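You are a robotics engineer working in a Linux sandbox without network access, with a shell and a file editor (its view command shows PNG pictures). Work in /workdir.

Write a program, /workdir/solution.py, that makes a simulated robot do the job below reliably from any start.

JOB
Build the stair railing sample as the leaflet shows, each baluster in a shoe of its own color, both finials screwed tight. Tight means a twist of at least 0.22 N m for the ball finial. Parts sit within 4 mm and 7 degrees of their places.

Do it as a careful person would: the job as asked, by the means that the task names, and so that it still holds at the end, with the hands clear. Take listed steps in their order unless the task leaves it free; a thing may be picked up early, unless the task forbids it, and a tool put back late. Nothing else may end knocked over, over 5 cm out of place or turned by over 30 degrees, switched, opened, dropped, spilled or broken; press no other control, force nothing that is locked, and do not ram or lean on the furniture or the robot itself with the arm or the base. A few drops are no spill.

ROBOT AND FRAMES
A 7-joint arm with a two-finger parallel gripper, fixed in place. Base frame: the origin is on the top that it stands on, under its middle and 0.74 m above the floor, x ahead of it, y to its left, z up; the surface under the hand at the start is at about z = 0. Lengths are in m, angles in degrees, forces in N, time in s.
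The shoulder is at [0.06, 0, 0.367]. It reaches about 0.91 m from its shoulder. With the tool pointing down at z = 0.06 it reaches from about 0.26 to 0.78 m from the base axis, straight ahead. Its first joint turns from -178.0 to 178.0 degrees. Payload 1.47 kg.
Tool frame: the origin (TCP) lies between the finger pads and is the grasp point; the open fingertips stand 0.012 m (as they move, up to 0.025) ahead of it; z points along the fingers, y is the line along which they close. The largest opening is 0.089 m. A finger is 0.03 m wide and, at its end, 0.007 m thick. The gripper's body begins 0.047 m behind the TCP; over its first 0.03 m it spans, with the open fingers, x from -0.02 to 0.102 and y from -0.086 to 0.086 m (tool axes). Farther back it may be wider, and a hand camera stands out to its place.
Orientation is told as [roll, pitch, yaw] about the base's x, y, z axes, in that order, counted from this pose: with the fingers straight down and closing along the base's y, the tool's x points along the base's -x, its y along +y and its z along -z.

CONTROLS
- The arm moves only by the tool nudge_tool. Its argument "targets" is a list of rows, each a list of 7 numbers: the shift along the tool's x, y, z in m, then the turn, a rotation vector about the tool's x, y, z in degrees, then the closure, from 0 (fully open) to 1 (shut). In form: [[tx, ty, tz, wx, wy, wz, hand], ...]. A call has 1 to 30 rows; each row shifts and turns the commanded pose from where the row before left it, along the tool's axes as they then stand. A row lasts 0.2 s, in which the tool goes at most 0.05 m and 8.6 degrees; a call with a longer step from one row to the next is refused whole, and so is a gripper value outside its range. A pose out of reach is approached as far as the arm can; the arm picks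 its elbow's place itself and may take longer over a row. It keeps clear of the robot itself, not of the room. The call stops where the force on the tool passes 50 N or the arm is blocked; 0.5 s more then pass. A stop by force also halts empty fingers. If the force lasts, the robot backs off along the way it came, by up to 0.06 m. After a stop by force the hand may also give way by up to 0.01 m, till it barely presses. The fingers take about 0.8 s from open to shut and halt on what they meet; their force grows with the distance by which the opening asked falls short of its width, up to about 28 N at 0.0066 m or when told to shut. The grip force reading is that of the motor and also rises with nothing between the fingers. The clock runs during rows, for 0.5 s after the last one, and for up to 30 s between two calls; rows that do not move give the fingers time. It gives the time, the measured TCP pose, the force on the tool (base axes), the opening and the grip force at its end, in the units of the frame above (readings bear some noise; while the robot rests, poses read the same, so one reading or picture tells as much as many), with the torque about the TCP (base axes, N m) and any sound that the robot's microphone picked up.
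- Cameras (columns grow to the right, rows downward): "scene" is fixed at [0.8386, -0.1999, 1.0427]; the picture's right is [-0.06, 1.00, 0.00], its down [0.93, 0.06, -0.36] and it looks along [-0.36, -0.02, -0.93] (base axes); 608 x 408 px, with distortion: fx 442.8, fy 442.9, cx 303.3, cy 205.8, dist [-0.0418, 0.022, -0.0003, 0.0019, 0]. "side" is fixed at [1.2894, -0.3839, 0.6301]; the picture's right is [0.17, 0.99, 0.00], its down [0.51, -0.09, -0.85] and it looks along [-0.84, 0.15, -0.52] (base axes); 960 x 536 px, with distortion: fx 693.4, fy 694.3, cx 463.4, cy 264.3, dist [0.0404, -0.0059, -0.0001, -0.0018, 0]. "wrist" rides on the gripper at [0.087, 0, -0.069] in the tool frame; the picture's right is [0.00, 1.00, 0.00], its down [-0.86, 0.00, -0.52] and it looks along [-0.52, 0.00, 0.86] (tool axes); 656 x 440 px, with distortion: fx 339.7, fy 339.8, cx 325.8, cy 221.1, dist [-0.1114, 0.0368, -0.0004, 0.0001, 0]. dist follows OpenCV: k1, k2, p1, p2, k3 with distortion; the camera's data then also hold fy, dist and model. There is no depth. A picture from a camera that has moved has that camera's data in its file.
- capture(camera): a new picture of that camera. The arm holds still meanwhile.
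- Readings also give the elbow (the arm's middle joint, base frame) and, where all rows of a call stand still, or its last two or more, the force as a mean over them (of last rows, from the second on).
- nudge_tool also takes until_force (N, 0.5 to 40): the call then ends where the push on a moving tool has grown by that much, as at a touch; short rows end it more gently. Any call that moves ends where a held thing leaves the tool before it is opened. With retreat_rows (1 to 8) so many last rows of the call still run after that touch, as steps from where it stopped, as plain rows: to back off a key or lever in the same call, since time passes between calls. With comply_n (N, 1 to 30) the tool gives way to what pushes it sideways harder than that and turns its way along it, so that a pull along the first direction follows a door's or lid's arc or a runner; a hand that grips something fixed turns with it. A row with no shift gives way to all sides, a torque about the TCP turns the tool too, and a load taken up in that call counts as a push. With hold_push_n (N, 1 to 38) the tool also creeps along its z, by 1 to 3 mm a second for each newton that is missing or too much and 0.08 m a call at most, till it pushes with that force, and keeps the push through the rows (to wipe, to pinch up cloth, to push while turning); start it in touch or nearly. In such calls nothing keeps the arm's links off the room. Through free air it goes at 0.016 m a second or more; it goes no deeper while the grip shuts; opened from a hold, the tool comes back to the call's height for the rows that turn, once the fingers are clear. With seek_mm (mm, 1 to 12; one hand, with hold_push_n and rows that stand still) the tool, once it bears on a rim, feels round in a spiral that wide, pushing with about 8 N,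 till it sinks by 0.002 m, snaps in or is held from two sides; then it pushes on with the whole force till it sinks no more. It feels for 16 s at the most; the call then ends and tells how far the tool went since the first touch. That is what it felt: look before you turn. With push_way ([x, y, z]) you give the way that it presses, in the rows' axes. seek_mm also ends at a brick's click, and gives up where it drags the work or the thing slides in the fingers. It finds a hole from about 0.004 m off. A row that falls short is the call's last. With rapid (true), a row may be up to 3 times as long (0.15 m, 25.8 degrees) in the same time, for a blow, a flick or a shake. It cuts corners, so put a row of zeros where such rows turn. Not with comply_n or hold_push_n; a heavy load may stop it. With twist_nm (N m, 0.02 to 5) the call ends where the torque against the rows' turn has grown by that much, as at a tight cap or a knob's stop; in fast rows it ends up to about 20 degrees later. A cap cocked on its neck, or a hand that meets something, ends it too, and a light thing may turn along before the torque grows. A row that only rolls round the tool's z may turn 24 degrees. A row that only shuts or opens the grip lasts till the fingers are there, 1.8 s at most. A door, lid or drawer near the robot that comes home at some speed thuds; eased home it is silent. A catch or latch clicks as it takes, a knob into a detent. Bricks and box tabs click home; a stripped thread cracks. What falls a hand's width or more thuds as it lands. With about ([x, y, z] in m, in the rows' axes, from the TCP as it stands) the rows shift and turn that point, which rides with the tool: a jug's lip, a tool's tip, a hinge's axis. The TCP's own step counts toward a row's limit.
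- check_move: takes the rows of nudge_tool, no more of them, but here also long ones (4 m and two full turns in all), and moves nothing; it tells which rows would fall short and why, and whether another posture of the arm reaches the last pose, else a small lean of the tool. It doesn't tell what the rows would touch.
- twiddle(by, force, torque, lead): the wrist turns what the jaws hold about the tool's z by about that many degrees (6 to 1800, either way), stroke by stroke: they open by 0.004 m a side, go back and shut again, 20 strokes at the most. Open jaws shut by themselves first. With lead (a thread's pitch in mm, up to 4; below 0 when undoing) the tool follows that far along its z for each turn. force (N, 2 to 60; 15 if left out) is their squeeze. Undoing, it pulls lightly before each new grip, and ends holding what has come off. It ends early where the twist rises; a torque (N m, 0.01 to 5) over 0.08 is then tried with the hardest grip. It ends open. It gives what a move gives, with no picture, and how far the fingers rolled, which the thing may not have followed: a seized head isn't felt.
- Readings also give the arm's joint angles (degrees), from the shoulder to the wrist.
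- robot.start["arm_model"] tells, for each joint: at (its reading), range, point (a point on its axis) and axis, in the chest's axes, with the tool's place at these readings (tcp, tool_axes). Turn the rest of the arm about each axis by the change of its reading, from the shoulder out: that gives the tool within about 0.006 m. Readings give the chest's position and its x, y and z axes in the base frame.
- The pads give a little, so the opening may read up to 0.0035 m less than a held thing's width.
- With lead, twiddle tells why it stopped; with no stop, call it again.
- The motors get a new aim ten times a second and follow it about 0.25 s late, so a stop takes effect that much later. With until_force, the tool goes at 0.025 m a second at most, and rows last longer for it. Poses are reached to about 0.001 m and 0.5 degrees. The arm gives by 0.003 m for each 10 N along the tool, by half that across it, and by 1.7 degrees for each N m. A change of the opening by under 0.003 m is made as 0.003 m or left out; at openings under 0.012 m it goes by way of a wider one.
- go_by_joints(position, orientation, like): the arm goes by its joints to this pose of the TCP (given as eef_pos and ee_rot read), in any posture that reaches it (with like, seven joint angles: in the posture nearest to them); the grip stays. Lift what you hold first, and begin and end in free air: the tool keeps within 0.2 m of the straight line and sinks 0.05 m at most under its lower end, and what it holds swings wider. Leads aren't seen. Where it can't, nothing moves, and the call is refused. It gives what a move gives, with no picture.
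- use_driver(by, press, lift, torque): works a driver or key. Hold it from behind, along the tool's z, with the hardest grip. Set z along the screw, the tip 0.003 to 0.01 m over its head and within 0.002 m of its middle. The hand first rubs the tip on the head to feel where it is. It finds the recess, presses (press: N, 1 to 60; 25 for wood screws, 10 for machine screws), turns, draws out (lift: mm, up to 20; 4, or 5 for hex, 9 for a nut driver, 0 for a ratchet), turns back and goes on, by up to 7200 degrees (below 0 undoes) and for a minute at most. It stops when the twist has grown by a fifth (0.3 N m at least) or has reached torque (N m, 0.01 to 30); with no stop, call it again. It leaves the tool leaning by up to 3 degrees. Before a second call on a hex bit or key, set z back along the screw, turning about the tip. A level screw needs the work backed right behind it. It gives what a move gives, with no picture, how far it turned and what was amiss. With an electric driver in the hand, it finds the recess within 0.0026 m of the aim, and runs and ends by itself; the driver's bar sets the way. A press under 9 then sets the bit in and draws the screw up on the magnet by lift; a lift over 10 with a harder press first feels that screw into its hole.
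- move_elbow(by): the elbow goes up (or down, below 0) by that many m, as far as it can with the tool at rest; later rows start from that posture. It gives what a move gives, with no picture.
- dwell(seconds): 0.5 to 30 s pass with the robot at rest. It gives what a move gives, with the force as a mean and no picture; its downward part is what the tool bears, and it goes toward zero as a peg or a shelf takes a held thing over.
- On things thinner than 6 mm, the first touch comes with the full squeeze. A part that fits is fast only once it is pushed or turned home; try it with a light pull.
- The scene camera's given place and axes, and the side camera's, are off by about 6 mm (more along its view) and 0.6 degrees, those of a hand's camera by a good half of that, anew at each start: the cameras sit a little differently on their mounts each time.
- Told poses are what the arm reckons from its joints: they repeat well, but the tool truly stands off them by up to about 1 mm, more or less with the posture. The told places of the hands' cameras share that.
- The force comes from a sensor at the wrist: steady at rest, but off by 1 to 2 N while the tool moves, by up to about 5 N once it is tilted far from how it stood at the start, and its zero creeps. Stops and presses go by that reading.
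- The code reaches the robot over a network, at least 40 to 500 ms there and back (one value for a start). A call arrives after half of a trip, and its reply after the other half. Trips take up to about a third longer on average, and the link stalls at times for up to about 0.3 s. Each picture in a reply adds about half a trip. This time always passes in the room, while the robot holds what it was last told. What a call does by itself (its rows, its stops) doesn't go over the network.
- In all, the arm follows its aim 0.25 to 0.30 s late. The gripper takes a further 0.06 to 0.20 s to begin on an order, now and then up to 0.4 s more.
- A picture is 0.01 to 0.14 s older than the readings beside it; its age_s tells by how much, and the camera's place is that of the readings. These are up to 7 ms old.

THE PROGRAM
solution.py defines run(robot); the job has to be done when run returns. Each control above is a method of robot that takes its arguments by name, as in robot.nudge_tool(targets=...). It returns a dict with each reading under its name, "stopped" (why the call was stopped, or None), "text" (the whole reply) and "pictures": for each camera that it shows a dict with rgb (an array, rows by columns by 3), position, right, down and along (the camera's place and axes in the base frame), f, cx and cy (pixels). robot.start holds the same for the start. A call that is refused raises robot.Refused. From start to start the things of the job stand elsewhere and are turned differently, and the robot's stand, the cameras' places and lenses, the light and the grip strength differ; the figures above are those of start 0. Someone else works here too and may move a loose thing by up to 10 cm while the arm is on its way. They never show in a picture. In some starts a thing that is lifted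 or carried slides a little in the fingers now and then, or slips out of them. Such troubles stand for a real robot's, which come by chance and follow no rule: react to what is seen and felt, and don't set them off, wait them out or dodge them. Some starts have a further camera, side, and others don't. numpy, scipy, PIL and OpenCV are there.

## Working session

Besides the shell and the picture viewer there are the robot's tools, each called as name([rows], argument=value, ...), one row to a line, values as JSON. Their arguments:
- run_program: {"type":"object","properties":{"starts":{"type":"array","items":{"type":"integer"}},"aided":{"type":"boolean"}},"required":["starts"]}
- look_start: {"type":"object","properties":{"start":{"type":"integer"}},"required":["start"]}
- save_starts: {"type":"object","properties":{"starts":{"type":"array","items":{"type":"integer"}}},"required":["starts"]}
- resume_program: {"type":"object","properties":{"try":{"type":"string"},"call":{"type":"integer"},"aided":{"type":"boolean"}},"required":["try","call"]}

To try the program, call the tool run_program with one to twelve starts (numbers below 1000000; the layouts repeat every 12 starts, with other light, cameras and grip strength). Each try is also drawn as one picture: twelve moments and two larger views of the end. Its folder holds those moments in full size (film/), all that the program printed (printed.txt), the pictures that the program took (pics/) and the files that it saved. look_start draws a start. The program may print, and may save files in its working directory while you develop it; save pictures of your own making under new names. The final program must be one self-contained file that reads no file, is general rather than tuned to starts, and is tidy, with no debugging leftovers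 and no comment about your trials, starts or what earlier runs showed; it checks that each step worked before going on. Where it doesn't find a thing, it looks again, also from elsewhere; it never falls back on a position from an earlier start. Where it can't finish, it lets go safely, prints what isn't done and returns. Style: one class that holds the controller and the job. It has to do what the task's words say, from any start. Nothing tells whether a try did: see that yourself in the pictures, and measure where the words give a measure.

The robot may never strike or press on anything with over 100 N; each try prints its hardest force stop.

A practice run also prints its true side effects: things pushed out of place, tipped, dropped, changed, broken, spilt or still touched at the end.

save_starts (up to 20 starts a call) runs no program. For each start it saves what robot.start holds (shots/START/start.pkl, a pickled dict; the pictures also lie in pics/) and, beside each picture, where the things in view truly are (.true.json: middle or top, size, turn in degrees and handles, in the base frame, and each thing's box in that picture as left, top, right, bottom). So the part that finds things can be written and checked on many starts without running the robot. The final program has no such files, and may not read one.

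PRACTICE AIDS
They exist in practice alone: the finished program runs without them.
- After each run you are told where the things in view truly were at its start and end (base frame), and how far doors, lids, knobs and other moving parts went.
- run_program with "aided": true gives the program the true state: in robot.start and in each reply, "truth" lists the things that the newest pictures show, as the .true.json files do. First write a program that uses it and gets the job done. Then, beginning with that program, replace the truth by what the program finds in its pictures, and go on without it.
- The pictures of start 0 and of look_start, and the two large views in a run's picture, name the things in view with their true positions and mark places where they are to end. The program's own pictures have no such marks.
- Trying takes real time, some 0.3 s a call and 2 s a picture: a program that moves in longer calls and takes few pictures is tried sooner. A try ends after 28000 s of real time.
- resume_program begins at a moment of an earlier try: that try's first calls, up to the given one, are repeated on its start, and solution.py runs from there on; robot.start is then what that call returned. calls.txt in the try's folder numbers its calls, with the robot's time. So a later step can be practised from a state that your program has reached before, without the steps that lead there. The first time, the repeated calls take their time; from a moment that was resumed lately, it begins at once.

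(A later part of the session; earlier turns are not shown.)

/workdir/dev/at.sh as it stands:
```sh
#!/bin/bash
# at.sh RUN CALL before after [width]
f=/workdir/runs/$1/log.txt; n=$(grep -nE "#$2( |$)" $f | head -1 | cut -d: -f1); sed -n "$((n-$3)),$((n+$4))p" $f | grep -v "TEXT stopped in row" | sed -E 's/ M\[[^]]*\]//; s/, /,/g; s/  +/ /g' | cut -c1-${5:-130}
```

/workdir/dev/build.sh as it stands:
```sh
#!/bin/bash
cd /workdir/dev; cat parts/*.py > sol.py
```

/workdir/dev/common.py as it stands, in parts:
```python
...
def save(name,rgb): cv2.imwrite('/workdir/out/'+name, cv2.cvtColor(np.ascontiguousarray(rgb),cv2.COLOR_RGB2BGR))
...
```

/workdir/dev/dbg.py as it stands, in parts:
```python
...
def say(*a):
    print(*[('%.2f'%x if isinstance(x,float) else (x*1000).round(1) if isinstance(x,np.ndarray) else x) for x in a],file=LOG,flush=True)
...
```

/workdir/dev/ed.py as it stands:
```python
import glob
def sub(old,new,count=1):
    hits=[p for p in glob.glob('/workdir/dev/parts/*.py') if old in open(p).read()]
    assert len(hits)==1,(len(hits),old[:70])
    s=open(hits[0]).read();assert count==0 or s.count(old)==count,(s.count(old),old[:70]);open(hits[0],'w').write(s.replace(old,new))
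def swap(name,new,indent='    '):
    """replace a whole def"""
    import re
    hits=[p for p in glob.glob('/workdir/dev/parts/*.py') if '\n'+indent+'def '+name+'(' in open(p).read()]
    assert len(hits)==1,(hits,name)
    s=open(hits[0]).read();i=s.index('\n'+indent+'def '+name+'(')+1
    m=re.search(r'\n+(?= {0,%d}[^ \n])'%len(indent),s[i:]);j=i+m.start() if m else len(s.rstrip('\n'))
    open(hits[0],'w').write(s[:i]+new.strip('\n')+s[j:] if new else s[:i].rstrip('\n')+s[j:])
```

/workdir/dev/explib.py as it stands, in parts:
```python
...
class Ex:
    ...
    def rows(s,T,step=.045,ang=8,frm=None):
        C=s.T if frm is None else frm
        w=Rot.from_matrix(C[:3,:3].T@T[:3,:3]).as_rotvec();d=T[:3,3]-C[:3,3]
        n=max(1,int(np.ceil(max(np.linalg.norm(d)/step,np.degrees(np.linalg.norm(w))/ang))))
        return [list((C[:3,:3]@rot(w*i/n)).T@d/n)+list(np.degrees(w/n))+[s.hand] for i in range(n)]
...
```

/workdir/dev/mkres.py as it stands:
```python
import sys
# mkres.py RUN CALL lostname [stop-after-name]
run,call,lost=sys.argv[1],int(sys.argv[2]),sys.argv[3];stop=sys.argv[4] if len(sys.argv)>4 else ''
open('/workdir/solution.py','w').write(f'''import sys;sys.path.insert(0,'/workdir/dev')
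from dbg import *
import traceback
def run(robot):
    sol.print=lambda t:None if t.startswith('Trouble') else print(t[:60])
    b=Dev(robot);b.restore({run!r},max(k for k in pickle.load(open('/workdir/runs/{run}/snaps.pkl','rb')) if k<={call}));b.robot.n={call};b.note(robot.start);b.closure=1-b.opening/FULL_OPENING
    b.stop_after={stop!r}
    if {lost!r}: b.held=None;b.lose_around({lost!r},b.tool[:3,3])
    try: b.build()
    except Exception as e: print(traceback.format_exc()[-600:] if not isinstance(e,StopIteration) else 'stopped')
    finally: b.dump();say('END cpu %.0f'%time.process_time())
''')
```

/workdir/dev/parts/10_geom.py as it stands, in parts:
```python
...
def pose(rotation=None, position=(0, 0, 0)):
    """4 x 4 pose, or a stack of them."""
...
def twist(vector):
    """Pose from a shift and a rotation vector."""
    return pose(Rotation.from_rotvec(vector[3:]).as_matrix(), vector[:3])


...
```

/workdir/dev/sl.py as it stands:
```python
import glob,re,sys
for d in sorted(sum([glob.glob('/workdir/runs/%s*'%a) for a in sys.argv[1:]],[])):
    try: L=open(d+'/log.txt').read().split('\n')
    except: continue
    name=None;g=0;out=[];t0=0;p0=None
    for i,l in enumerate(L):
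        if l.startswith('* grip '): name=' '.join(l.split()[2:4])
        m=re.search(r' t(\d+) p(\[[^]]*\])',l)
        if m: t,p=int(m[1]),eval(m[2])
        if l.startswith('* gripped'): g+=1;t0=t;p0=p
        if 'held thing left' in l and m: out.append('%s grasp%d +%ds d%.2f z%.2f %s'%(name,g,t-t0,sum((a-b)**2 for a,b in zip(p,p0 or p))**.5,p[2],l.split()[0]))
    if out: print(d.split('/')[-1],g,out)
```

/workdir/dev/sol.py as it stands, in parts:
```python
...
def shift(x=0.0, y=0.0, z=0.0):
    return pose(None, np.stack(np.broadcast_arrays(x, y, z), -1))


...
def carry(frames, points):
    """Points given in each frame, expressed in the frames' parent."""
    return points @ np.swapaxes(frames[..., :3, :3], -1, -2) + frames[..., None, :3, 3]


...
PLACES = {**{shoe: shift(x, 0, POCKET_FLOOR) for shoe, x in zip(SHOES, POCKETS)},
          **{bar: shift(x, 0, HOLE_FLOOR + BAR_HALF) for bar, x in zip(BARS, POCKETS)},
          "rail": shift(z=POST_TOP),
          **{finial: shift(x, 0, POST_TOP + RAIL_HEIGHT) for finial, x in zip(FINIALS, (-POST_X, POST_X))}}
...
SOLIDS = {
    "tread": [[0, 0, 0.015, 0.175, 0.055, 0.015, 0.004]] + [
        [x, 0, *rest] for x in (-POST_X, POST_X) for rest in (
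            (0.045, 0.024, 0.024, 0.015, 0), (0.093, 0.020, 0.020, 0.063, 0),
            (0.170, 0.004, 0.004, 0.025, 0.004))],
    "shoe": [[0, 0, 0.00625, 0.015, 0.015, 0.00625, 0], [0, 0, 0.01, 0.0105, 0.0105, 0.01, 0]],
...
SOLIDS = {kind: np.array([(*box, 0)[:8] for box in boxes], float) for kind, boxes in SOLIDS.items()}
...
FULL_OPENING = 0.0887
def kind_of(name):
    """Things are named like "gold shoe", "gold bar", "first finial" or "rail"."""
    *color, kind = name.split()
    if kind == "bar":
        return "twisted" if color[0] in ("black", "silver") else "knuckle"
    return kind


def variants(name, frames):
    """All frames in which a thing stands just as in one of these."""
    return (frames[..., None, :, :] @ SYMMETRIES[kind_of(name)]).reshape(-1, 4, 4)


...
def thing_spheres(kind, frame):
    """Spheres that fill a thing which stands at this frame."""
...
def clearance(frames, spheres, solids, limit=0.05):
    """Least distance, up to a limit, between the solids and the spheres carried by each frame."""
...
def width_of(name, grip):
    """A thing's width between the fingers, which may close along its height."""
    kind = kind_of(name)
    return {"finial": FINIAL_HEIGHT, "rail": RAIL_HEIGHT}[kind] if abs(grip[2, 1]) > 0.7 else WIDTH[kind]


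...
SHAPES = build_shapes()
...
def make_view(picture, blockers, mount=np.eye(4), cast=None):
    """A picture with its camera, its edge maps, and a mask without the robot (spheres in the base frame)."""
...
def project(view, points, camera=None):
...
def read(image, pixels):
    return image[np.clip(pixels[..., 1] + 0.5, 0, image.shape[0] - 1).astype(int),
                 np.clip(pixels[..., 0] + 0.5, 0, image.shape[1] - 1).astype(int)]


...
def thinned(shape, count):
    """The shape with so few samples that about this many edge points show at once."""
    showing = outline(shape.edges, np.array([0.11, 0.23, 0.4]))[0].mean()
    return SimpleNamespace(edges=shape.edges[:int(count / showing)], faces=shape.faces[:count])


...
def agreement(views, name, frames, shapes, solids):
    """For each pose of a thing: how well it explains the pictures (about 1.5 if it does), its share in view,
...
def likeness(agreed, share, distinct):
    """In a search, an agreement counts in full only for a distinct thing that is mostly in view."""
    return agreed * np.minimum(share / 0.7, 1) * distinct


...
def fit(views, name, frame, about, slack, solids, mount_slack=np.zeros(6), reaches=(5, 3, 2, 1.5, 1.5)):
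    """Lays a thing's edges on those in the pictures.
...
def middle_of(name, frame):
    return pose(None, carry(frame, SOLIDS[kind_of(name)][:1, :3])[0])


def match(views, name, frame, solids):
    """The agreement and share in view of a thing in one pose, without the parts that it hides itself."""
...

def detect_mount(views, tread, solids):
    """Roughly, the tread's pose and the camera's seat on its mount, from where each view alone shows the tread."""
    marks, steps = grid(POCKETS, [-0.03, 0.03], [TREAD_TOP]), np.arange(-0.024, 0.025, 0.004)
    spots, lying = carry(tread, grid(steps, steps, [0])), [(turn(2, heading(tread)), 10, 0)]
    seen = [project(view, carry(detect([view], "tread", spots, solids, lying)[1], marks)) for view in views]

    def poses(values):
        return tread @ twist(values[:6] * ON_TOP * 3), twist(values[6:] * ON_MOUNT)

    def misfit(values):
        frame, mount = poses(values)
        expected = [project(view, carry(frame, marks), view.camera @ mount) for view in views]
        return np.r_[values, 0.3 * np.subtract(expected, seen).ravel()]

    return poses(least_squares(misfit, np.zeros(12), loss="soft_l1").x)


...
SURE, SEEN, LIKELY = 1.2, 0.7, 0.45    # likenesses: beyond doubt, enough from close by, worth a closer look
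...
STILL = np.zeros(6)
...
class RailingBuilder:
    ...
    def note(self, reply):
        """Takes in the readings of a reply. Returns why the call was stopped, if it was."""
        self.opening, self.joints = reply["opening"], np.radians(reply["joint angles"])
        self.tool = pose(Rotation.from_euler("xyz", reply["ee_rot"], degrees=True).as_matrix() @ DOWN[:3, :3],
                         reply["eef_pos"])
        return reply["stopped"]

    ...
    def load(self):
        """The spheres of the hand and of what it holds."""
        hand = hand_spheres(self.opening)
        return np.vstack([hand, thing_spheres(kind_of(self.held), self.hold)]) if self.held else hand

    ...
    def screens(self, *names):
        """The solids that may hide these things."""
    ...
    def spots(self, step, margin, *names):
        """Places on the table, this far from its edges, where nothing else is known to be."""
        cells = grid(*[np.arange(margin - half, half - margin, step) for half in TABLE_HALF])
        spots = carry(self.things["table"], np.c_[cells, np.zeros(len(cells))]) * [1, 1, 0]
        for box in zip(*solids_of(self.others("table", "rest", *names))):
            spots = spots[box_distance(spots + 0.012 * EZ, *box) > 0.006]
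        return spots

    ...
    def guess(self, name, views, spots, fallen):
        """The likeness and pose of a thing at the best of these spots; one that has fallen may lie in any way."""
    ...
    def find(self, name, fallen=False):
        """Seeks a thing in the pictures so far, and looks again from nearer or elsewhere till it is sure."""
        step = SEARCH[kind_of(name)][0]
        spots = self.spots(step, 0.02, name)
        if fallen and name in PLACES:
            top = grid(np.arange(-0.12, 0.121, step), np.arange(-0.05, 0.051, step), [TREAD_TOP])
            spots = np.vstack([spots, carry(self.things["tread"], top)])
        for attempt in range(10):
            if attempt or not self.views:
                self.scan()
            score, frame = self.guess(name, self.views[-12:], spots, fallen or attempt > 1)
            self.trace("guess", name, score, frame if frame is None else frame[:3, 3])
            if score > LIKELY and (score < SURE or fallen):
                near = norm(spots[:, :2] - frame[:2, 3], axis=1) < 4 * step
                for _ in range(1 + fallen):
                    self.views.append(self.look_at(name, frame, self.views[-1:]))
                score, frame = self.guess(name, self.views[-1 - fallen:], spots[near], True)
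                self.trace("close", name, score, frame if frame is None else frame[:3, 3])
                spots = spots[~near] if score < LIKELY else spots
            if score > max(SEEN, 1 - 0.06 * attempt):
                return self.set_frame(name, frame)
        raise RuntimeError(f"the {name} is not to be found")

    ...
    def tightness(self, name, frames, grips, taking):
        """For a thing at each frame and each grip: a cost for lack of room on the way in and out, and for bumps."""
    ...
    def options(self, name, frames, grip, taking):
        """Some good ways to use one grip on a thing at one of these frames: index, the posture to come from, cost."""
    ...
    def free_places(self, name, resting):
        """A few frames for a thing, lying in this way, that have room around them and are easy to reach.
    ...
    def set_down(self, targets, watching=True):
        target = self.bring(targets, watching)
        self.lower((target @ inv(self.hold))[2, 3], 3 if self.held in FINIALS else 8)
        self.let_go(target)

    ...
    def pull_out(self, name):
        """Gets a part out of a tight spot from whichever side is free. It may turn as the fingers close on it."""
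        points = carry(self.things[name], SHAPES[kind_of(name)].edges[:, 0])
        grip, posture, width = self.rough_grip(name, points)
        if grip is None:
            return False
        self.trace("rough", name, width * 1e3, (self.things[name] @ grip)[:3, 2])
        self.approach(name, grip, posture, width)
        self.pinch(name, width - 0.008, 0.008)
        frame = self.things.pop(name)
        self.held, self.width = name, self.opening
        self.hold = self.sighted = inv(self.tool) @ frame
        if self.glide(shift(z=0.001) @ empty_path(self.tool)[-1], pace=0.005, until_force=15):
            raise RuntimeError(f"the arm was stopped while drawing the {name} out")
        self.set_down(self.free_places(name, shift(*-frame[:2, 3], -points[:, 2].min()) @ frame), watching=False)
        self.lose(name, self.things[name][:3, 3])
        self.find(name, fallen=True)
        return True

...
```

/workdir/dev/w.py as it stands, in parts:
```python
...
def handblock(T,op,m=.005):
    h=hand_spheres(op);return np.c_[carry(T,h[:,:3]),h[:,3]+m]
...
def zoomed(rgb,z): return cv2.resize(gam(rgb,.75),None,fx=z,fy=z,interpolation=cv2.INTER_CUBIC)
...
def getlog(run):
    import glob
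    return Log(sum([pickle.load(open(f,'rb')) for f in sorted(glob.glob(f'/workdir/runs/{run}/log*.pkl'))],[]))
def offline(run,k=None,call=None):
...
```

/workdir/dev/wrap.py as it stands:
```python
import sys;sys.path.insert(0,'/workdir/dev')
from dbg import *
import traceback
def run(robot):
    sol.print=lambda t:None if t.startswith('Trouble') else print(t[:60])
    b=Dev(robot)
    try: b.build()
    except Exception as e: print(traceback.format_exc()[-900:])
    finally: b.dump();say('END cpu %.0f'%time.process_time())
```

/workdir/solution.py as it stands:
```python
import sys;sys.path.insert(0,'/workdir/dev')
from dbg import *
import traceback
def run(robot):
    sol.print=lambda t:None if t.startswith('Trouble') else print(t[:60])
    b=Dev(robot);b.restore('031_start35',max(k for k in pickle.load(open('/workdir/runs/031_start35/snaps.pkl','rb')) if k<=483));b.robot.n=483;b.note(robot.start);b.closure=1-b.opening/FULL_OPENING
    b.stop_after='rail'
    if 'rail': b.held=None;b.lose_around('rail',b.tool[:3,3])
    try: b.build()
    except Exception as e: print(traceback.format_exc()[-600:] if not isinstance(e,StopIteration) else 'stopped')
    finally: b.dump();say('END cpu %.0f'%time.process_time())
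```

resume_program(try="031_start35", call=483, aided=true)

```text
start 35: the program ran to its end; ended at 1027 s after 142 calls; force stops 0; side effects: none; picture: runs/032_start35/film.png
truly, at the start (base frame, m): black baluster shoe middle [-0.006, 0.261, 0.01], turned 25.0 degrees; black twisted baluster middle [0.744, 0.272, 0.018], turned 150.0 degrees; gold baluster shoe middle [0.207, 0.129, 0.01], turned 117.0 degrees; gold knuckle baluster middle [0.789, 0.246, 0.018], turned 150.0 degrees; silver baluster shoe middle [0.373, 0.411, 0.01], turned 59.0 degrees; silver twisted baluster middle [0.834, 0.221, 0.018], turned 150.0 degrees; copper baluster shoe middle [0.182, 0.297, 0.01], turned -117.0 degrees; copper knuckle baluster middle [0.699, 0.298, 0.018], turned 150.0 degrees; oak handrail middle [0.386, 0.349, 0.014], turned -175.0 degrees; ball finial middle [0.089, 0.373, 0.018], turned 151.0 degrees; ball finial middle [0.197, 0.229, 0.018], turned -105.0 degrees
truly, at the end (base frame, m): black baluster shoe middle [0.52, 0.212, 0.037], turned 95.0 degrees; black twisted baluster middle [0.52, 0.212, 0.088], turned -175.0 degrees; gold baluster shoe middle [0.464, 0.207, 0.037], turned 95.0 degrees; gold knuckle baluster middle [0.464, 0.207, 0.088], turned -175.0 degrees; silver baluster shoe middle [0.409, 0.203, 0.037], turned 5.0 degrees; silver twisted baluster middle [0.409, 0.203, 0.088], turned -175.0 degrees; copper baluster shoe middle [0.353, 0.197, 0.037], turned -175.0 degrees; copper knuckle baluster middle [0.353, 0.197, 0.088], turned -175.0 degrees; oak handrail middle [0.436, 0.205, 0.17], turned -175.0 degrees; ball finial middle [0.089, 0.373, 0.018], turned 151.0 degrees; ball finial middle [0.197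, 0.229, 0.018], turned -105.0 degrees; stair tread middle [0.436, 0.205, 0.098], turned -175.0 degrees; railing leaflet middle [0.686, -0.076, 0.133], turned -177.0 degrees
stopped
```

```bash
cd /workdir/dev; grep -v "nud t\|go_ t\|pic \|TEXT" ../runs/032_start35/log.txt | sed -E 's/  +/ /g' | cut -c1-90 | grep -v "^\* hold 0"; python3 mkres.py 031_start53 490 "first finial" "first finial"
```

```text
* guess rail 1.96 [398. 295.1 24. ]
* close rail 1.56 [401.8 323.5 24. ]
INSTALL rail call 496 cpu 20
* grip rail 5.27 41
* seen rail 2.05 0.52 [-0.9 0. 0.4 -0. 1.5 -0. ]
 TRUEHOLD rail [ 1.6 -0.5 -0. ] tilt 90 est 90 yaw 176.00 est 176
* gripped [-0.2 -0.3 -0.2 -0. 7. -6.9] [-0.1 -0.5 0.2 -0.9 -9.8 -3.2]
 TRUEHOLD rail [ 1.1 -0.5 0.2] tilt 90 est 90 yaw 176.00 est 176
* hold 1.98 [-0.6 0.2 0.9 0.3 5.6 0.7]
 TRUEHOLD rail [ 2.1 -0.9 -0.4] tilt 90 est 90 yaw -39.00 est -107
 TRUEHOLD rail [50.4 -0.7 14. ] tilt 90 est 90 yaw -178.00 est 10
* hold 33.23 [ 3.4 0.1 -0.7 -0.1 -188.1 2.3]
 TRUEHOLD rail [49.2 -0.6 19.4] tilt 90 est 90 yaw -178.00 est 26
* hold 17.31 [ 1.7 -0.2 -0.1 -0.1 -100. -0.9]
 TRUEHOLD rail [49. -0.4 19.1] tilt 90 est 90 yaw -179.00 est 18
 TRUEHOLD rail [48.4 -0.7 19.4] tilt 90 est 90 yaw -179.00 est 22
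 TRUEHOLD rail [49.4 -0.5 17.9] tilt 90 est 90 yaw -180.00 est 38
* hold 3.96 [ 0.5 -0. -0.4 -0. -20.4 0.1]
* grip rail 7.40 10
 OFF rail [ 146.5 40.4 -156. ] tilt 0
* seen rail 0.04 0.59 [ 0. 0.4 -2.7 -3.9 0. 0. ]
TROUBLE the rail is not where it was #564
 OFF rail [ 119.4 220.8 -198. ] tilt 0
* on place rail [ 302.7 993.8 1000. ] [-2.5 -0.6 28.4 0.3 3.6 3.9]
* guess rail 1.57 [556.1 423.7 0. ]
* close rail 1.58 [555.9 424.6 0. ]
INSTALL rail call 578 cpu 52
* grip rail 6.59 20
* seen rail 1.75 0.57 [-1. -0.6 0. 0. 0. 2.3]
 TRUEHOLD rail [-1. 0.4 0. ] tilt 0 est 0 yaw -179.00 est -179
* gripped [ 0.5 0.2 0.4 -1.7 3.5 2. ] [-0.8 -0. 1.1 -0. 1.2 -0.1]
 TRUEHOLD rail [-1.3 0.1 0.4] tilt 0 est 0 yaw -179.00 est -179
 TRUEHOLD rail [-1.3 0.7 0.3] tilt 0 est 0 yaw -175.00 est -175
* hold 1.71 [-0.3 -0. 0.1 -0. -9. -0.6]
 TRUEHOLD rail [-1.3 0.1 -0.3] tilt 0 est 0 yaw -175.00 est -175
 TRUEHOLD rail [-1.4 0.2 -0.7] tilt 0 est 0 yaw -175.00 est -175
* seen tread 0.00 0.00 [ 0. -0. 0. 0. 0. -0.]
* short 38.71
* short 25.51
* short 19.41
* short 19.41
* short -0.49
* seen tread 1.87 0.17 [-2.5 -0.7 0. 0. 0. 1.6]
* sits rail 1.72 0.55 [ 1.1 -0.7 -1. 1. 2.3 -2.3]
* seen tread 1.58 0.43 [-0.7 -1.2 0. 0. 0. 10. ]
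* sits rail 1.89 0.68 [ 0.2 -1.3 -0.5 1.2 -0.4 0.8]
END cpu 55
```

resume_program(try="031_start53", call=490, aided=true)

```text
start 53: the program ran to its end; ended at 1149 s after 158 calls; force stops 0; side effects: none; picture: runs/033_start53/film.png
truly, at the start (base frame, m): black baluster shoe middle [0.335, 0.115, 0.01], turned -101.0 degrees; black twisted baluster middle [0.584, -0.488, 0.018], turned 157.0 degrees; gold baluster shoe middle [0.162, -0.306, 0.01], turned 10.0 degrees; gold knuckle baluster middle [0.632, -0.508, 0.018], turned 157.0 degrees; silver baluster shoe middle [0.325, 0.043, 0.01], turned 8.0 degrees; silver twisted baluster middle [0.68, -0.528, 0.018], turned 157.0 degrees; copper baluster shoe middle [0.217, -0.215, 0.01], turned 141.0 degrees; copper knuckle baluster middle [0.536, -0.468, 0.018], turned 157.0 degrees; oak handrail middle [0.482, -0.121, 0.014], turned 148.0 degrees; ball finial middle [0.206, -0.014, 0.018], turned 45.0 degrees; ball finial middle [0.249, 0.135, 0.018], turned -13.0 degrees; stair tread middle [0.401, -0.255, 0.098], turned 136.0 degrees
truly, at the end (base frame, m): black baluster shoe middle [0.462, -0.314, 0.037], turned 46.0 degrees; black twisted baluster middle [0.461, -0.314, 0.088], turned -44.0 degrees; gold baluster shoe middle [0.421, -0.275, 0.037], turned 47.0 degrees; gold knuckle baluster middle [0.421, -0.275, 0.088], turned -44.0 degrees; silver baluster shoe middle [0.381, -0.236, 0.037], turned 46.0 degrees; silver twisted baluster middle [0.38, -0.236, 0.088], turned -44.0 degrees; copper baluster shoe middle [0.341, -0.197, 0.037], turned 136.0 degrees; copper knuckle baluster middle [0.341, -0.196, 0.088], turned -44.0 degrees; oak handrail middle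 [0.4, -0.255, 0.17], turned 136.0 degrees; ball finial middle [0.502, -0.354, 0.208], turned 70.0 degrees; ball finial middle [0.249, 0.135, 0.018], turned -13.0 degrees; stair tread middle [0.401, -0.255, 0.098], turned 136.0 degrees; railing leaflet middle [0.346, -0.6, 0.133], turned 128.0 degrees; baluster rest middle [0.636, -0.457, 0.006], turned -128.0 degrees
stopped
```

```bash
cd /workdir/dev; n=$(grep -n "hold 1.98" ../runs/032_start35/log.txt | cut -d: -f1); sed -n "$n,$((n+75))p" ../runs/032_start35/log.txt | grep -v "pic \|TEXT\|go_ t" | sed -E 's/, /,/g; s/  +/ /g' | cut -c1-125 | awk 'NR<24 || NR>47'; grep "rough\|TROUB\|grip " ../runs/033_start53/log.txt
```

```text
* hold 1.98 [-0.6 0.2 0.9 0.3 5.6 0.7]
 #514 nud t841 p[0.4017,0.3099,0.2186] r[0.0,-0.4,-4.5] F[-0.8,0.3,-2.9] M[-0.06,-0.13,-0.02] op0.0279 
 #515 nud t843 p[0.3871,0.3244,0.2316] r[0.9,-18.2,-3.9] F[0.0,0.5,-2.8] M[-0.08,0.01,-0.03] op0.0279 
 #517 nud t847 p[0.3736,0.3398,0.2332] r[1.1,-36.6,-3.3] F[0.6,0.9,-2.7] M[-0.13,0.13,-0.1] op0.0279 
 #519 nud t850 p[0.3602,0.3544,0.2338] r[1.2,-54.5,-3.0] F[0.8,0.9,-2.6] M[-0.08,0.16,-0.13] op0.0279 
 #521 nud t854 p[0.3472,0.3693,0.2324] r[1.2,-72.4,-2.3] F[0.7,1.1,-2.3] M[-0.05,0.18,-0.16] op0.0279 
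 #523 nud t857 p[0.3328,0.3844,0.2186] r[166.9,-89.6,-166.8] F[0.6,0.7,-2.3] M[0.01,0.17,-0.11] op0.0279 
 #525 nud t860 p[0.3328,0.3847,0.2183] r[-168.4,-89.3,168.5] F[0.9,0.8,-2.7] M[0.0,0.13,-0.13] op0.0279 
 TRUEHOLD rail [ 2.1 -0.9 -0.4] tilt 90 est 90 yaw -39.00 est -107
* hold 0.49 [-0.4 -0. -0. -0. -0.4 0.9]
 #527 nud t861 p[0.3632,0.384,0.2203] r[179.4,-89.0,-179.3] F[0.5,0.8,3.4] M[0.0,0.09,-0.19] op0.0279 
 #528 nud t862 p[0.3629,0.3847,0.2203] r[-172.2,-88.9,172.3] F[0.1,0.2,5.6] M[-0.07,0.14,-0.15] op0.0279 
 #529 nud t864 p[0.3638,0.3846,0.2204] r[-178.3,-89.2,178.2] F[0.1,0.1,7.1] M[-0.06,-0.05,-0.15] op0.0279 
 TRUEHOLD rail [50.4 -0.7 14. ] tilt 90 est 90 yaw -178.00 est 10
* hold 33.23 [ 3.4 0.1 -0.7 -0.1 -188.1 2.3]
 #531 nud t866 p[0.3534,0.3845,0.2214] r[2.4,-86.7,-2.7] F[0.9,1.5,-1.3] M[-0.06,0.07,-0.26] op0.0279 
 #532 nud t868 p[0.3445,0.3844,0.2286] r[-1.3,-83.7,1.4] F[0.6,1.0,-2.3] M[-0.02,0.23,-0.16] op0.0279 
 #533 nud t870 p[0.3352,0.3844,0.233] r[-0.9,-80.0,1.0] F[1.1,1.5,-2.8] M[-0.05,0.17,-0.23] op0.0279 
 #534 nud t870 p[0.3352,0.3844,0.2333] r[-0.8,-80.0,1.0] F[1.1,1.4,-2.8] M[-0.05,0.17,-0.21] op0.0279 
 TRUEHOLD rail [49.2 -0.6 19.4] tilt 90 est 90 yaw -178.00 est 26
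* hold 17.31 [ 1.7 -0.2 -0.1 -0.1 -100. -0.9]
 #536 nud t873 p[0.3363,0.3847,0.2356] r[-1.7,-78.1,1.6] F[0.4,1.3,-2.3] M[-0.04,0.22,-0.2] op0.0279 
 #537 nud t874 p[0.3361,0.3842,0.2372] r[0.9,-76.0,-0.9] F[0.6,1.2,-2.5] M[-0.05,0.17,-0.19] op0.0279 
 #562 nud t909 p[0.4089,0.2962,0.2034] r[-0.1,70.1,-90.1] F[-2.0,-1.1,2.4] M[-0.27,-0.13,-0.29] op0.0648 
 #563 nud t910 p[0.4102,0.3109,0.1991] r[-0.2,70.1,-90.0] F[-2.3,-1.2,2.3] M[-0.27,-0.16,-0.33] op0.0648 
 OFF rail [ 146.5 40.4 -156. ] tilt 0
* seen rail 0.04 0.59 [ 0. 0.4 -2.7 -3.9 0. 0. ]
TROUBLE the rail is not where it was #564
 #565 nud t912 p[0.4103,0.3106,0.199] r[-0.2,70.1,-90.1] F[-2.3,-1.2,2.3] M[-0.28,-0.15,-0.32] op0.0648 
 #566 nud t914 p[0.4096,0.2396,0.2244] r[-0.1,70.1,-90.0] F[-2.2,-1.0,2.2] M[-0.27,-0.13,-0.32] op0.0648 
 #568 nud t918 p[0.4054,0.2122,0.4864] r[3.7,22.2,-90.3] F[-1.1,0.0,0.3] M[-0.02,-0.17,-0.08] op0.0648 
* rough first finial 41.48 [-620.9  166.4 -766. ]
TROUBLE the first finial cannot be put there as it is held #521
TROUBLE the first finial cannot be put there as it is held #522
* grip first finial 11.32 -40.00
TROUBLE the first finial is not where it was #551
* grip first finial 10.18 -45.00
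* grip first finial 5.98 0.00
```

```bash
cd /workdir/dev; bash at.sh 033_start53 521 9 2; cat > k31.py <<'E'
from w import *
run='033_start53';b,L=offline(run,call=522);n=b.held
print(b.hold,b.width,b.opening,width_of(n,inv(b.hold)))
F0=pickle.loads(pickle.load(open(f'/workdir/runs/{run}/snaps.pkl','rb'))[min(pickle.load(open(f'/workdir/runs/{run}/snaps.pkl','rb')))])['things'][n]
P=carry(F0,SHAPES['finial'].edges[:,0]);print(P[:,2].min())
for dz in (0,.001,.002):
    T=b.free_places(n,shift(*-F0[:2,3],dz-P[:,2].min())@F0)
    print(len(T),np.isfinite(b.tightness(n,variants(n,T),inv(b.hold)[None],False)).sum(),len(b.options(n,variants(n,T),inv(b.hold),False)[0]))
E
python3 k31.py
```

```text
 #513 nud t792 p[0.1954,-0.0172,0.0765] r[0.0,-39.9,165.1] F[0.9,0.6,-0.3] op0.0576 
 pic 6
* seen first finial 1.56 0.98 [-0.3 0.1 -2. 0. 2.7 0.1]
 #515 nud t794 p[0.1752,-0.0109,0.049] r[0.0,-40.1,165.1] F[0.9,0.4,-0.4] op0.0576 
 #516 nud t795 p[0.1765,-0.0113,0.0493] r[0.0,-40.1,165.1] F[0.9,0.1,-0.3] op0.0576 
 #517 nud t796 p[0.1765,-0.0112,0.0493] r[0.0,-40.1,165.1] F[0.8,0.2,-0.4] op0.0576 
 #518 nud t798 p[0.1597,-0.008,0.03] r[0.0,-40.2,165.0] F[0.7,0.1,-0.5] op0.0576 {'until_force': 6} 
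 #519 nud t799 p[0.16,-0.0078,0.0302] r[0.0,-40.1,165.1] F[0.6,0.1,-0.5] op0.0576 
 #520 nud t800 p[0.16,-0.0078,0.0301] r[0.0,-40.1,165.1] F[0.7,0.1,-0.3] op0.0348 
 #521 nud t804 p[0.2062,-0.0202,0.0876] r[0.0,-40.1,165.1] F[0.9,0.4,-1.0] op0.0348 {'until_force': 15} 
TROUBLE the first finial cannot be put there as it is held #521
 #522 nud t805 p[0.2063,-0.0201,0.0876] r[0.0,-40.1,165.1] F[0.8,0.5,-0.9] op0.0348 
[[-0.193 -0.618 -0.762  0.017]
 [ 0.968  0.009 -0.253  0.004]
 [ 0.163 -0.786  0.596  0.003]
 [ 0.     0.     0.     1.   ]] 0.0348 0.0348 0.036
0.00015570470081251175
12 0 0
12 3 49
12 3 49
```

```bash
cd /workdir/dev; python3 - <<'E'
from ed import *
sub('''        self.set_down(self.free_places(name, shift(*-frame[:2, 3], -points[:, 2].min()) @ frame), watching=False)
''','''        hovering = shift(*-frame[:2, 3], 0.003 - points[:, 2].min()) @ frame
        self.set_down(self.free_places(name, hovering), watching=False)
''')
s=open('dbg.py').read()
s+='''
class Faulty(Dev):
    """drops things on the way"""
    chance={'shoe':.6,'finial':.3,'rail':.8,'twisted':.0,'knuckle':.0}
    def __init__(s,robot):
        s.left=None;s.dropped={};super().__init__(robot);s.frng=np.random.default_rng(int(abs(robot.start['pictures']['wrist']['f'])*1000))
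    def take(s,name,grip,posture):
        s.left=None;super().take(name,grip,posture)
        if s.dropped.get(name,0)<1 and s.frng.random()<s.chance[kind_of(name)]: s.left=s.frng.uniform(0,.35)
    def nudge(s,rows,**o):
        if s.held and s.left is not None and not o and s.closure==1:
            for k,row in enumerate(rows):
                s.left-=norm(row[:3])
                if s.left<0:
                    s.left=None;s.dropped[s.held]=s.dropped.get(s.held,0)+1;c=1-(s.opening+.012)/FULL_OPENING
                    s.note(s.robot.nudge_tool(targets=[[*map(float,r),1. if i<k-1 else c] for i,r in enumerate(rows[:k+3])]))
                    say('INJECT',s.held,s.tool[:3,3]);super().nudge([STILL]);s.after=s.held
                    return 'the held thing left the tool'
        return super().nudge(rows,**o)
'''
open('dbg.py','w').write(s)
E
sh build.sh; sed 's/b=Dev(robot)/b=Faulty(robot)/' wrap.py > wrapf.py; cp wrapf.py ../solution.py; sed -i 's/grep -E "^TROUB" $d\/log.txt | sed .s\/TROUBLE\/|\/./grep -E "^TROUB|^INJECT" $d\/log.txt | sed -E "s\/TROUBLE the arm was stopped on its way\/slip\/; s\/TROUBLE (the )?\/| \/; s\/INJECT ([a-z ]*).*\/| >\\1\/"/' lg.sh; cat lg.sh
```

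```text
#!/bin/bash
# lg.sh RUN  -> compact trouble summary
for d in /workdir/runs/$1*; do echo "== $(basename $d) $(grep -E '^END' $d/log.txt) $(tail -1 $d/printed.txt | cut -c1-150)"; grep -E "^TROUB|^INJECT" $d/log.txt | sed -E "s/TROUBLE the arm was stopped on its way/slip/; s/TROUBLE (the )?/| /; s/INJECT ([a-z ]*).*/| >\1/" | tr '\n' ' '; echo; done
```

run_program(starts=[58,60,61,62,63,64], aided=true)

```text
start 58: the program ran to its end; ended at 3723 s after 1938 calls; force stops 0; side effects: none; picture: runs/034_start58/film.png
truly, at the start (base frame, m): black baluster shoe middle [0.296, -0.251, 0.01], turned -6.0 degrees; black twisted baluster middle [-0.139, -0.448, 0.018], turned 12.0 degrees; gold baluster shoe middle [0.375, -0.049, 0.01], turned -101.0 degrees; gold knuckle baluster middle [-0.19, -0.459, 0.018], turned 12.0 degrees; silver baluster shoe middle [0.288, 0.078, 0.01], turned -78.0 degrees; silver twisted baluster middle [-0.241, -0.47, 0.018], turned 12.0 degrees; copper baluster shoe middle [0.379, -0.14, 0.01], turned -27.0 degrees; copper knuckle baluster middle [-0.089, -0.437, 0.018], turned 12.0 degrees; oak handrail middle [0.163, -0.291, 0.014], turned 51.0 degrees; ball finial middle [0.182, 0.061, 0.018], turned -90.0 degrees; ball finial middle [0.367, 0.055, 0.018], turned -147.0 degrees; square soap bottle middle [0.667, 0.34, 0.045], turned 49.0 degrees; pump stand middle [0.605, 0.394, 0.02], turned 49.0 degrees; soap dish middle [0.754, 0.298, 0.009], turned 139.0 degrees
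truly, at the end (base frame, m): black baluster shoe middle [0.054, -0.238, 0.037], turned -59.0 degrees; black twisted baluster middle [0.055, -0.238, 0.088], turned -149.0 degrees; gold baluster shoe middle [0.102, -0.209, 0.037], turned 31.0 degrees; gold knuckle baluster middle [0.103, -0.209, 0.088], turned -149.0 degrees; silver baluster shoe middle [0.15, -0.18, 0.037], turned -149.0 degrees; silver twisted baluster middle [0.15, -0.181, 0.088], turned 31.0 degrees; copper baluster shoe middle [0.198, -0.151, 0.037], turned 122.0 degrees; copper knuckle baluster middle [0.199, -0.151, 0.088], turned -148.0 degrees; oak handrail middle [0.126, -0.195, 0.17], turned 31.0 degrees; ball finial middle [0.005, -0.269, 0.208], turned -54.0 degrees; ball finial middle [0.248, -0.121, 0.208], turned 39.0 degrees; stair tread middle [0.126, -0.195, 0.098], turned 31.0 degrees
The railing is built.

start 60: the program ran to its end; ended at 2457 s after 1164 calls; force stops 0; side effects: none; picture: runs/034_start60/film.png
truly, at the start (base frame, m): black baluster shoe middle [0.394, 0.029, 0.01], turned -143.0 degrees; black twisted baluster middle [0.573, -0.509, 0.018], turned 144.0 degrees; gold baluster shoe middle [0.244, -0.059, 0.01], turned 163.0 degrees; gold knuckle baluster middle [0.615, -0.54, 0.018], turned 144.0 degrees; silver baluster shoe middle [0.315, 0.054, 0.01], turned -40.0 degrees; silver twisted baluster middle [0.658, -0.57, 0.018], turned 144.0 degrees; copper baluster shoe middle [0.381, -0.059, 0.01], turned -144.0 degrees; copper knuckle baluster middle [0.531, -0.479, 0.018], turned 144.0 degrees; oak handrail middle [0.572, -0.232, 0.014], turned -52.0 degrees; ball finial middle [0.403, -0.16, 0.018], turned 27.0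 degrees; ball finial middle [0.14, -0.349, 0.018], turned -165.0 degrees
truly, at the end (base frame, m): 
The railing is built.

start 61: the program ran to its end; ended at 1685 s after 909 calls; force stops 0; side effects: none; picture: runs/034_start61/film.png
truly, at the start (base frame, m): black baluster shoe middle [0.529, -0.011, 0.01], turned -3.0 degrees; black twisted baluster middle [0.627, -0.449, 0.018], turned 151.0 degrees; gold baluster shoe middle [0.504, 0.044, 0.01], turned 110.0 degrees; gold knuckle baluster middle [0.672, -0.474, 0.018], turned 151.0 degrees; silver baluster shoe middle [0.198, 0.044, 0.01], turned 21.0 degrees; silver twisted baluster middle [0.718, -0.499, 0.018], turned 151.0 degrees; copper baluster shoe middle [0.649, -0.094, 0.01], turned -56.0 degrees; copper knuckle baluster middle [0.581, -0.424, 0.018], turned 151.0 degrees; oak handrail middle [0.544, -0.138, 0.014], turned 128.0 degrees; ball finial middle [0.379, 0.129, 0.018], turned 135.0 degrees; ball finial middle [0.295, -0.311, 0.018], turned -61.0 degrees; stair tread middle [0.453, -0.217, 0.098], turned 133.0 degrees
truly, at the end (base frame, m): black baluster shoe middle [0.511, -0.279, 0.037], turned 43.0 degrees; black twisted baluster middle [0.511, -0.279, 0.088], turned 43.0 degrees; gold baluster shoe middle [0.472, -0.237, 0.037], turned 43.0 degrees; gold knuckle baluster middle [0.473, -0.237, 0.088], turned 133.0 degrees; silver baluster shoe middle [0.434, -0.196, 0.037], turned 43.0 degrees; silver twisted baluster middle [0.434, -0.197, 0.088], turned 133.0 degrees; copper baluster shoe middle [0.397, -0.155, 0.037], turned 42.0 degrees; copper knuckle baluster middle [0.397, -0.155, 0.088], turned -48.0 degrees; oak handrail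 middle [0.453, -0.217, 0.17], turned 133.0 degrees; ball finial middle [0.357, -0.112, 0.208], turned -27.0 degrees; ball finial middle [0.55, -0.321, 0.208], turned -87.0 degrees; stair tread middle [0.453, -0.217, 0.098], turned 133.0 degrees
The railing is built.

start 62: the program ran to its end; ended at 1896 s after 904 calls; force stops 0; side effects: none; picture: runs/034_start62/film.png
truly, at the start (base frame, m): black baluster shoe middle [0.299, 0.154, 0.01], turned -21.0 degrees; black twisted baluster middle [0.671, -0.425, 0.018], turned 175.0 degrees; gold baluster shoe middle [0.373, 0.099, 0.01], turned -49.0 degrees; gold knuckle baluster middle [0.723, -0.429, 0.018], turned 175.0 degrees; silver baluster shoe middle [0.334, 0.017, 0.01], turned -114.0 degrees; silver twisted baluster middle [0.775, -0.433, 0.018], turned 175.0 degrees; copper baluster shoe middle [0.249, 0.087, 0.01], turned 72.0 degrees; copper knuckle baluster middle [0.62, -0.421, 0.018], turned 175.0 degrees; oak handrail middle [0.551, -0.017, 0.014], turned -57.0 degrees; ball finial middle [0.198, 0.203, 0.018], turned 89.0 degrees; ball finial middle [0.236, -0.116, 0.018], turned 75.0 degrees; stair tread middle [0.457, -0.174, 0.098], turned 137.0 degrees; railing leaflet middle [0.459, -0.574, 0.133], turned 142.0 degrees
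truly, at the end (base frame, m): black baluster shoe middle [0.519, -0.231, 0.037], turned 47.0 degrees; black twisted baluster middle [0.519, -0.231, 0.088], turned -43.0 degrees; gold baluster shoe middle [0.478, -0.193, 0.037], turned -43.0 degrees; gold knuckle baluster middle [0.478, -0.193, 0.088], turned -43.0 degrees; silver baluster shoe middle [0.437, -0.155, 0.037], turned -133.0 degrees; silver twisted baluster middle [0.437, -0.155, 0.088], turned -43.0 degrees; copper baluster shoe middle [0.396, -0.117, 0.037], turned 47.0 degrees; copper knuckle baluster middle [0.395, -0.117, 0.088], turned -43.0 degrees; oak handrail middle [0.457, -0.174, 0.17], turned -43.0 degrees; ball finial middle [0.353, -0.078, 0.208], turned 41.0 degrees; ball finial middle [0.561, -0.27, 0.208], turned -142.0 degrees; stair tread middle [0.457, -0.174, 0.098], turned 137.0 degrees
The railing is built.

start 63: the program ran to its end; ended at 1974 s after 476 calls; force stops 0; side effects: none; picture: runs/034_start63/film.png
truly, at the start (base frame, m): black baluster shoe middle [0.427, 0.128, 0.01], turned 135.0 degrees; black twisted baluster middle [0.701, -0.384, 0.018], turned 113.0 degrees; gold baluster shoe middle [0.331, 0.199, 0.01], turned 160.0 degrees; gold knuckle baluster middle [0.721, -0.432, 0.018], turned 113.0 degrees; silver baluster shoe middle [0.554, -0.025, 0.01], turned -143.0 degrees; silver twisted baluster middle [0.741, -0.48, 0.018], turned 113.0 degrees; copper baluster shoe middle [0.471, 0.044, 0.01], turned -18.0 degrees; copper knuckle baluster middle [0.681, -0.336, 0.018], turned 113.0 degrees; oak handrail middle [0.548, -0.113, 0.014], turned 138.0 degrees; ball finial middle [0.254, -0.166, 0.018], turned 19.0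 degrees; ball finial middle [0.223, 0.084, 0.018], turned 95.0 degrees
truly, at the end (base frame, m): black baluster shoe middle [0.49, -0.117, 0.017], turned 136.0 degrees; black twisted baluster middle [0.701, -0.384, 0.018], turned 113.0 degrees; gold baluster shoe middle [0.331, 0.199, 0.01], turned 160.0 degrees; gold knuckle baluster middle [0.721, -0.432, 0.018], turned 113.0 degrees; silver baluster shoe middle [0.554, -0.025, 0.01], turned -143.0 degrees; silver twisted baluster middle [0.741, -0.48, 0.018], turned 113.0 degrees; copper baluster shoe middle [0.471, 0.044, 0.01], turned -18.0 degrees; copper knuckle baluster middle [0.681, -0.336, 0.018], turned 113.0 degrees; oak handrail middle [0.548, -0.113, 0.014], turned 137.0 degrees; ball finial middle [0.254, -0.166, 0.018], turned 19.0 degrees; ball finial middle [0.223, 0.084, 0.018], turned 95.0 degrees; stair tread middle [0.468, -0.195, 0.098], turned 137.0 degrees
Not done: the black shoe is not built in; the gold shoe is n

start 64: the program ran to its end; ended at 1807 s after 995 calls; force stops 0; side effects: none; picture: runs/034_start64/film.png
truly, at the start (base frame, m): black baluster shoe middle [0.204, 0.076, 0.01], turned -95.0 degrees; black twisted baluster middle [0.595, -0.511, 0.018], turned 104.0 degrees; gold baluster shoe middle [0.231, -0.068, 0.01], turned -166.0 degrees; gold knuckle baluster middle [0.607, -0.561, 0.018], turned 104.0 degrees; silver baluster shoe middle [0.372, -0.017, 0.01], turned 97.0 degrees; silver twisted baluster middle [0.62, -0.612, 0.018], turned 104.0 degrees; copper baluster shoe middle [0.364, 0.128, 0.01], turned -5.0 degrees; copper knuckle baluster middle [0.583, -0.46, 0.018], turned 104.0 degrees; oak handrail middle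 [0.581, -0.206, 0.014], turned 127.0 degrees; ball finial middle [0.248, -0.279, 0.018], turned 114.0 degrees; ball finial middle [0.187, -0.336, 0.018], turned 24.0 degrees; stair tread middle [0.4, -0.227, 0.098], turned 130.0 degrees
truly, at the end (base frame, m): 
The railing is built.
```

```bash
cd /workdir/dev; bash lg.sh 034 | cut -c1-1100; python3 sl.py 034; grep "guess\|close\|OFF" ../runs/034_start63/log.txt | sed -n '16,34p' | cut -c1-80
```

```text
== 034_start58 END cpu 446 The railing is built.
| fingers did not close on the black shoe #108 | >black shoe  | arm was stopped #181 | >gold shoe  slip #283 | >copper shoe  slip #679 | arm fell short #906 | arm fell short #1145 | arm fell short #1160 | >rail  slip #1645 | >second finial  slip #1874 
== 034_start60 END cpu 271 The railing is built.
| >black shoe  slip #64 | >gold shoe  slip #275 | gold shoe is not where it was #409 | >silver shoe  slip #584 
== 034_start61 END cpu 244 The railing is built.
| >black shoe  | arm was stopped #68 | >gold shoe  slip #118 | >silver shoe  | arm was stopped #207 | >first finial  slip #690 
== 034_start62 END cpu 245 The railing is built.
| >black shoe  slip #61 | >gold shoe  slip #141 | >silver shoe  slip #317 | >first finial  slip #696 
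== 034_start63 END cpu 1367 Not done: the black shoe is not built in; the gold shoe is n
| >black shoe  slip #62 | black shoe is not to be found #117 | black shoe is not to be found #155 | black shoe is not to be found #210 | black shoe is not to be found #253 | black shoe is not to be found #292 | black shoe is not to be found #332 | black shoe is not to be found #382 | black shoe is not to be found #427 | black shoe is not to be found #475 
== 034_start64 END cpu 258 The railing is built.
| >black shoe  slip #84 | there is no clear way to the gold shoe #158 | >gold shoe  slip #178 | arm was stopped while lifting the silver shoe #268 | >copper shoe  slip #341 slip #802 | >second finial  slip #868 
034_start64 21 ['silver shoe grasp6 +2s d0.05 z0.08 #268', 'copper shoe grasp9 +47s d0.29 z0.03 #404', 'second finial grasp17 +23s d0.10 z0.07 #802']
* guess first finial 1.68 [221.1 107.2  17. ]
* guess second finial 1.53 [ 276.8 -158.1   17. ]
  OFF rest [  9.1 -23.3   0. ] tilt 0
  OFF black shoe [-39.4 135.  -24.5] tilt 50
* guess rail 1.49 [ 547.7 -112.7    0. ]
* close rail 1.71 [ 548.4 -112.8    0. ]
* guess black shoe 0.65 [ 491.7 -114.3   15. ]
* close black shoe 0.08 [ 489.2 -118.6   15. ]
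* guess black shoe 0.09 [ 650.5 -424.    15. ]
* guess black shoe 0 None
* guess black shoe 0 None
* guess black shoe 0 None
* guess black shoe 0 None
* guess black shoe 0 None
* guess black shoe 0.01 [ 740.8 -377.7    0. ]
* guess black shoe 0.11 [ 489.3 -119.1   15. ]
* guess black shoe 0.12 [ 656.5 -422.3    0. ]
* guess black shoe 0.11 [ 483.5 -113.7   15. ]
* guess black shoe 0.11 [ 488.1 -118.1   15. ]
```

```bash
cd /workdir/dev; grep -B12 "close black shoe 0.08" ../runs/034_start63/log.txt | grep pic | head -3; python3 - <<'E'
from w import *
L=getlog('034_start63');ims=[]
for k in range(14,22):
    l=L[k];v=make_view(l['p'],[],l['mount']);u,w=np.int32(project(v,np.array([.49,-.117,.017])))
    im=np.pad(l['p']['rgb'],((200,200),(200,200),(0,0)))[w+130:w+270,u+130:u+270];ims.append(zoomed(im,2))
save('a.png',np.vstack([np.hstack(ims[:4]),np.hstack(ims[4:])]))
E
```

```text
  pic 18
  pic 19
  pic 20
```

View /workdir/out/a.png

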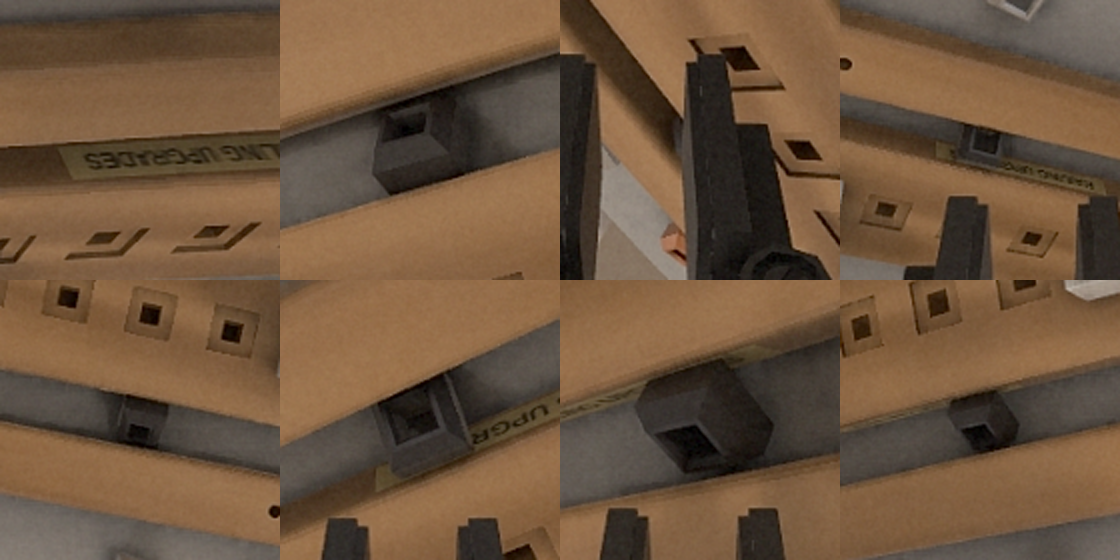

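```bash
cd /workdir/dev; grep -A4 "^def twist" parts/10_geom.py; python3 - <<'E'
from ed import *
sub('''def detect_mount(''','''def detect_leaning(views, name, frame, solids):
    """Seeks a thing near a frame in any attitude, as when it leans on something. Returns likeness and pose."""
    kind, middle, rng = kind_of(name), middle_of(name, np.eye(4)), np.random.default_rng(0)
    core, half = thing_spheres(kind, np.eye(4)), SOLIDS[kind][0, 3:6]
    slack = 0.006 * np.r_[1, 1, 1, 1 / np.maximum(np.roll(half, 1), np.roll(half, 2))]
    frames, shapes = frame[None], [thinned(SHAPES[kind], 60)] * len(views)
    for copies, reach, keep in ((15000, [1, 1, 1, 5, 5, 5], 300), (20, 0.4, 150), (20, 0.25, 60), (20, 0.12, 12)):
        jitter = reach * slack * rng.normal(size=(len(frames) * copies, 6))
        jitter[::copies] = 0
        frames = np.repeat(frames, copies, 0) @ middle @ twist(jitter) @ inv(middle)
        floor = (carry(frames, core[:, :3])[..., 2] - core[:, 3]).min(1)
        scores = likeness(*agreement(views, name, frames, shapes, solids))
        frames = frames[np.argsort((np.minimum(clearance(frames, core, solids, 0), floor) < -0.003) - scores)[:keep]]
    frames = [fit(views, name, one, one @ middle, slack / 2, solids)[0] for one in frames]
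    return max(((likeness(*match(views, name, one, solids)) - 0.2, one) for one in frames), key=lambda one: one[0])


def detect_mount(''')
sub('''            if score > LIKELY and (score < SURE or fallen):
''','''            if score > LIKELY * (0.7 ** attempt if fallen else 1) and (score < SURE or fallen):
''')
sub('''                score, frame = self.guess(name, self.views[-1 - fallen:], spots[near], True)
''','''                found = [self.guess(name, self.views[-1 - fallen:], spots[near], True)]
                if fallen and name in PLACES and found[0][0] < 1:
                    found.append(detect_leaning(self.views[-3:], name, frame, self.screens(name)))
                score, frame = max(found, key=lambda one: one[0])
''')
E
sh build.sh; cat > k32.py <<'E'
from w import *
import time
b,L=offline('034_start63',20);n='black shoe';b.held=None
V={i:make_view(L[i]['p'],handblock(L[i]['tool'],L[i]['opening'],.002),L[i]['mount'],L[i]['cast']) for i in range(14,22)}
for ks in ((18,19,20),(19,20,21),(15,19,20),(15,17,21)):
  for m,c in ((n,(.4917,-.1143)),(n,(.483,-.113)),('silver shoe',(.4917,-.1143)),('silver shoe',(.45,-.08))):
    t=time.time();s,F=detect_leaning([V[k] for k in ks],m,shift(*c,.005),b.screens(m))
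    print(m[0],'%.2f'%s,carry(F,np.array([[0,0,.01]]))[0],round(np.degrees(np.arccos(F[2,2]))),round(time.time()-t),end='; ')
  print()
E
python3 k32.py
```

```text
def twist(vector):
    """Pose from a shift and a rotation vector."""
    return pose(Rotation.from_rotvec(vector[3:]).as_matrix(), vector[:3])

Traceback (most recent call last):
  File "/workdir/dev/k32.py", line 7, in <module>
    t=time.time();s,F=detect_leaning([V[k] for k in ks],m,shift(*c,.005),b.screens(m))
                      ~~~~~~~~~~~~~~^^^^^^^^^^^^^^^^^^^^^^^^^^^^^^^^^^^^^^^^^^^^^^^^^^
  File "/workdir/dev/sol.py", line 1028, in detect_leaning
    frames = np.repeat(frames, copies, 0) @ middle @ twist(jitter) @ inv(middle)
                                                     ~~~~~^^^^^^^^
  File "/workdir/dev/sol.py", line 51, in twist
    return pose(Rotation.from_rotvec(vector[3:]).as_matrix(), vector[:3])
                ~~~~~~~~~~~~~~~~~~~~^^^^^^^^^^^^
  File "scipy/spatial/transform/_rotation.pyx", line 1280, in scipy.spatial.transform._rotation.Rotation.from_rotvec
ValueError: Expected `rot_vec` to have shape (3,) or (N, 3), got (14997, 6)
```

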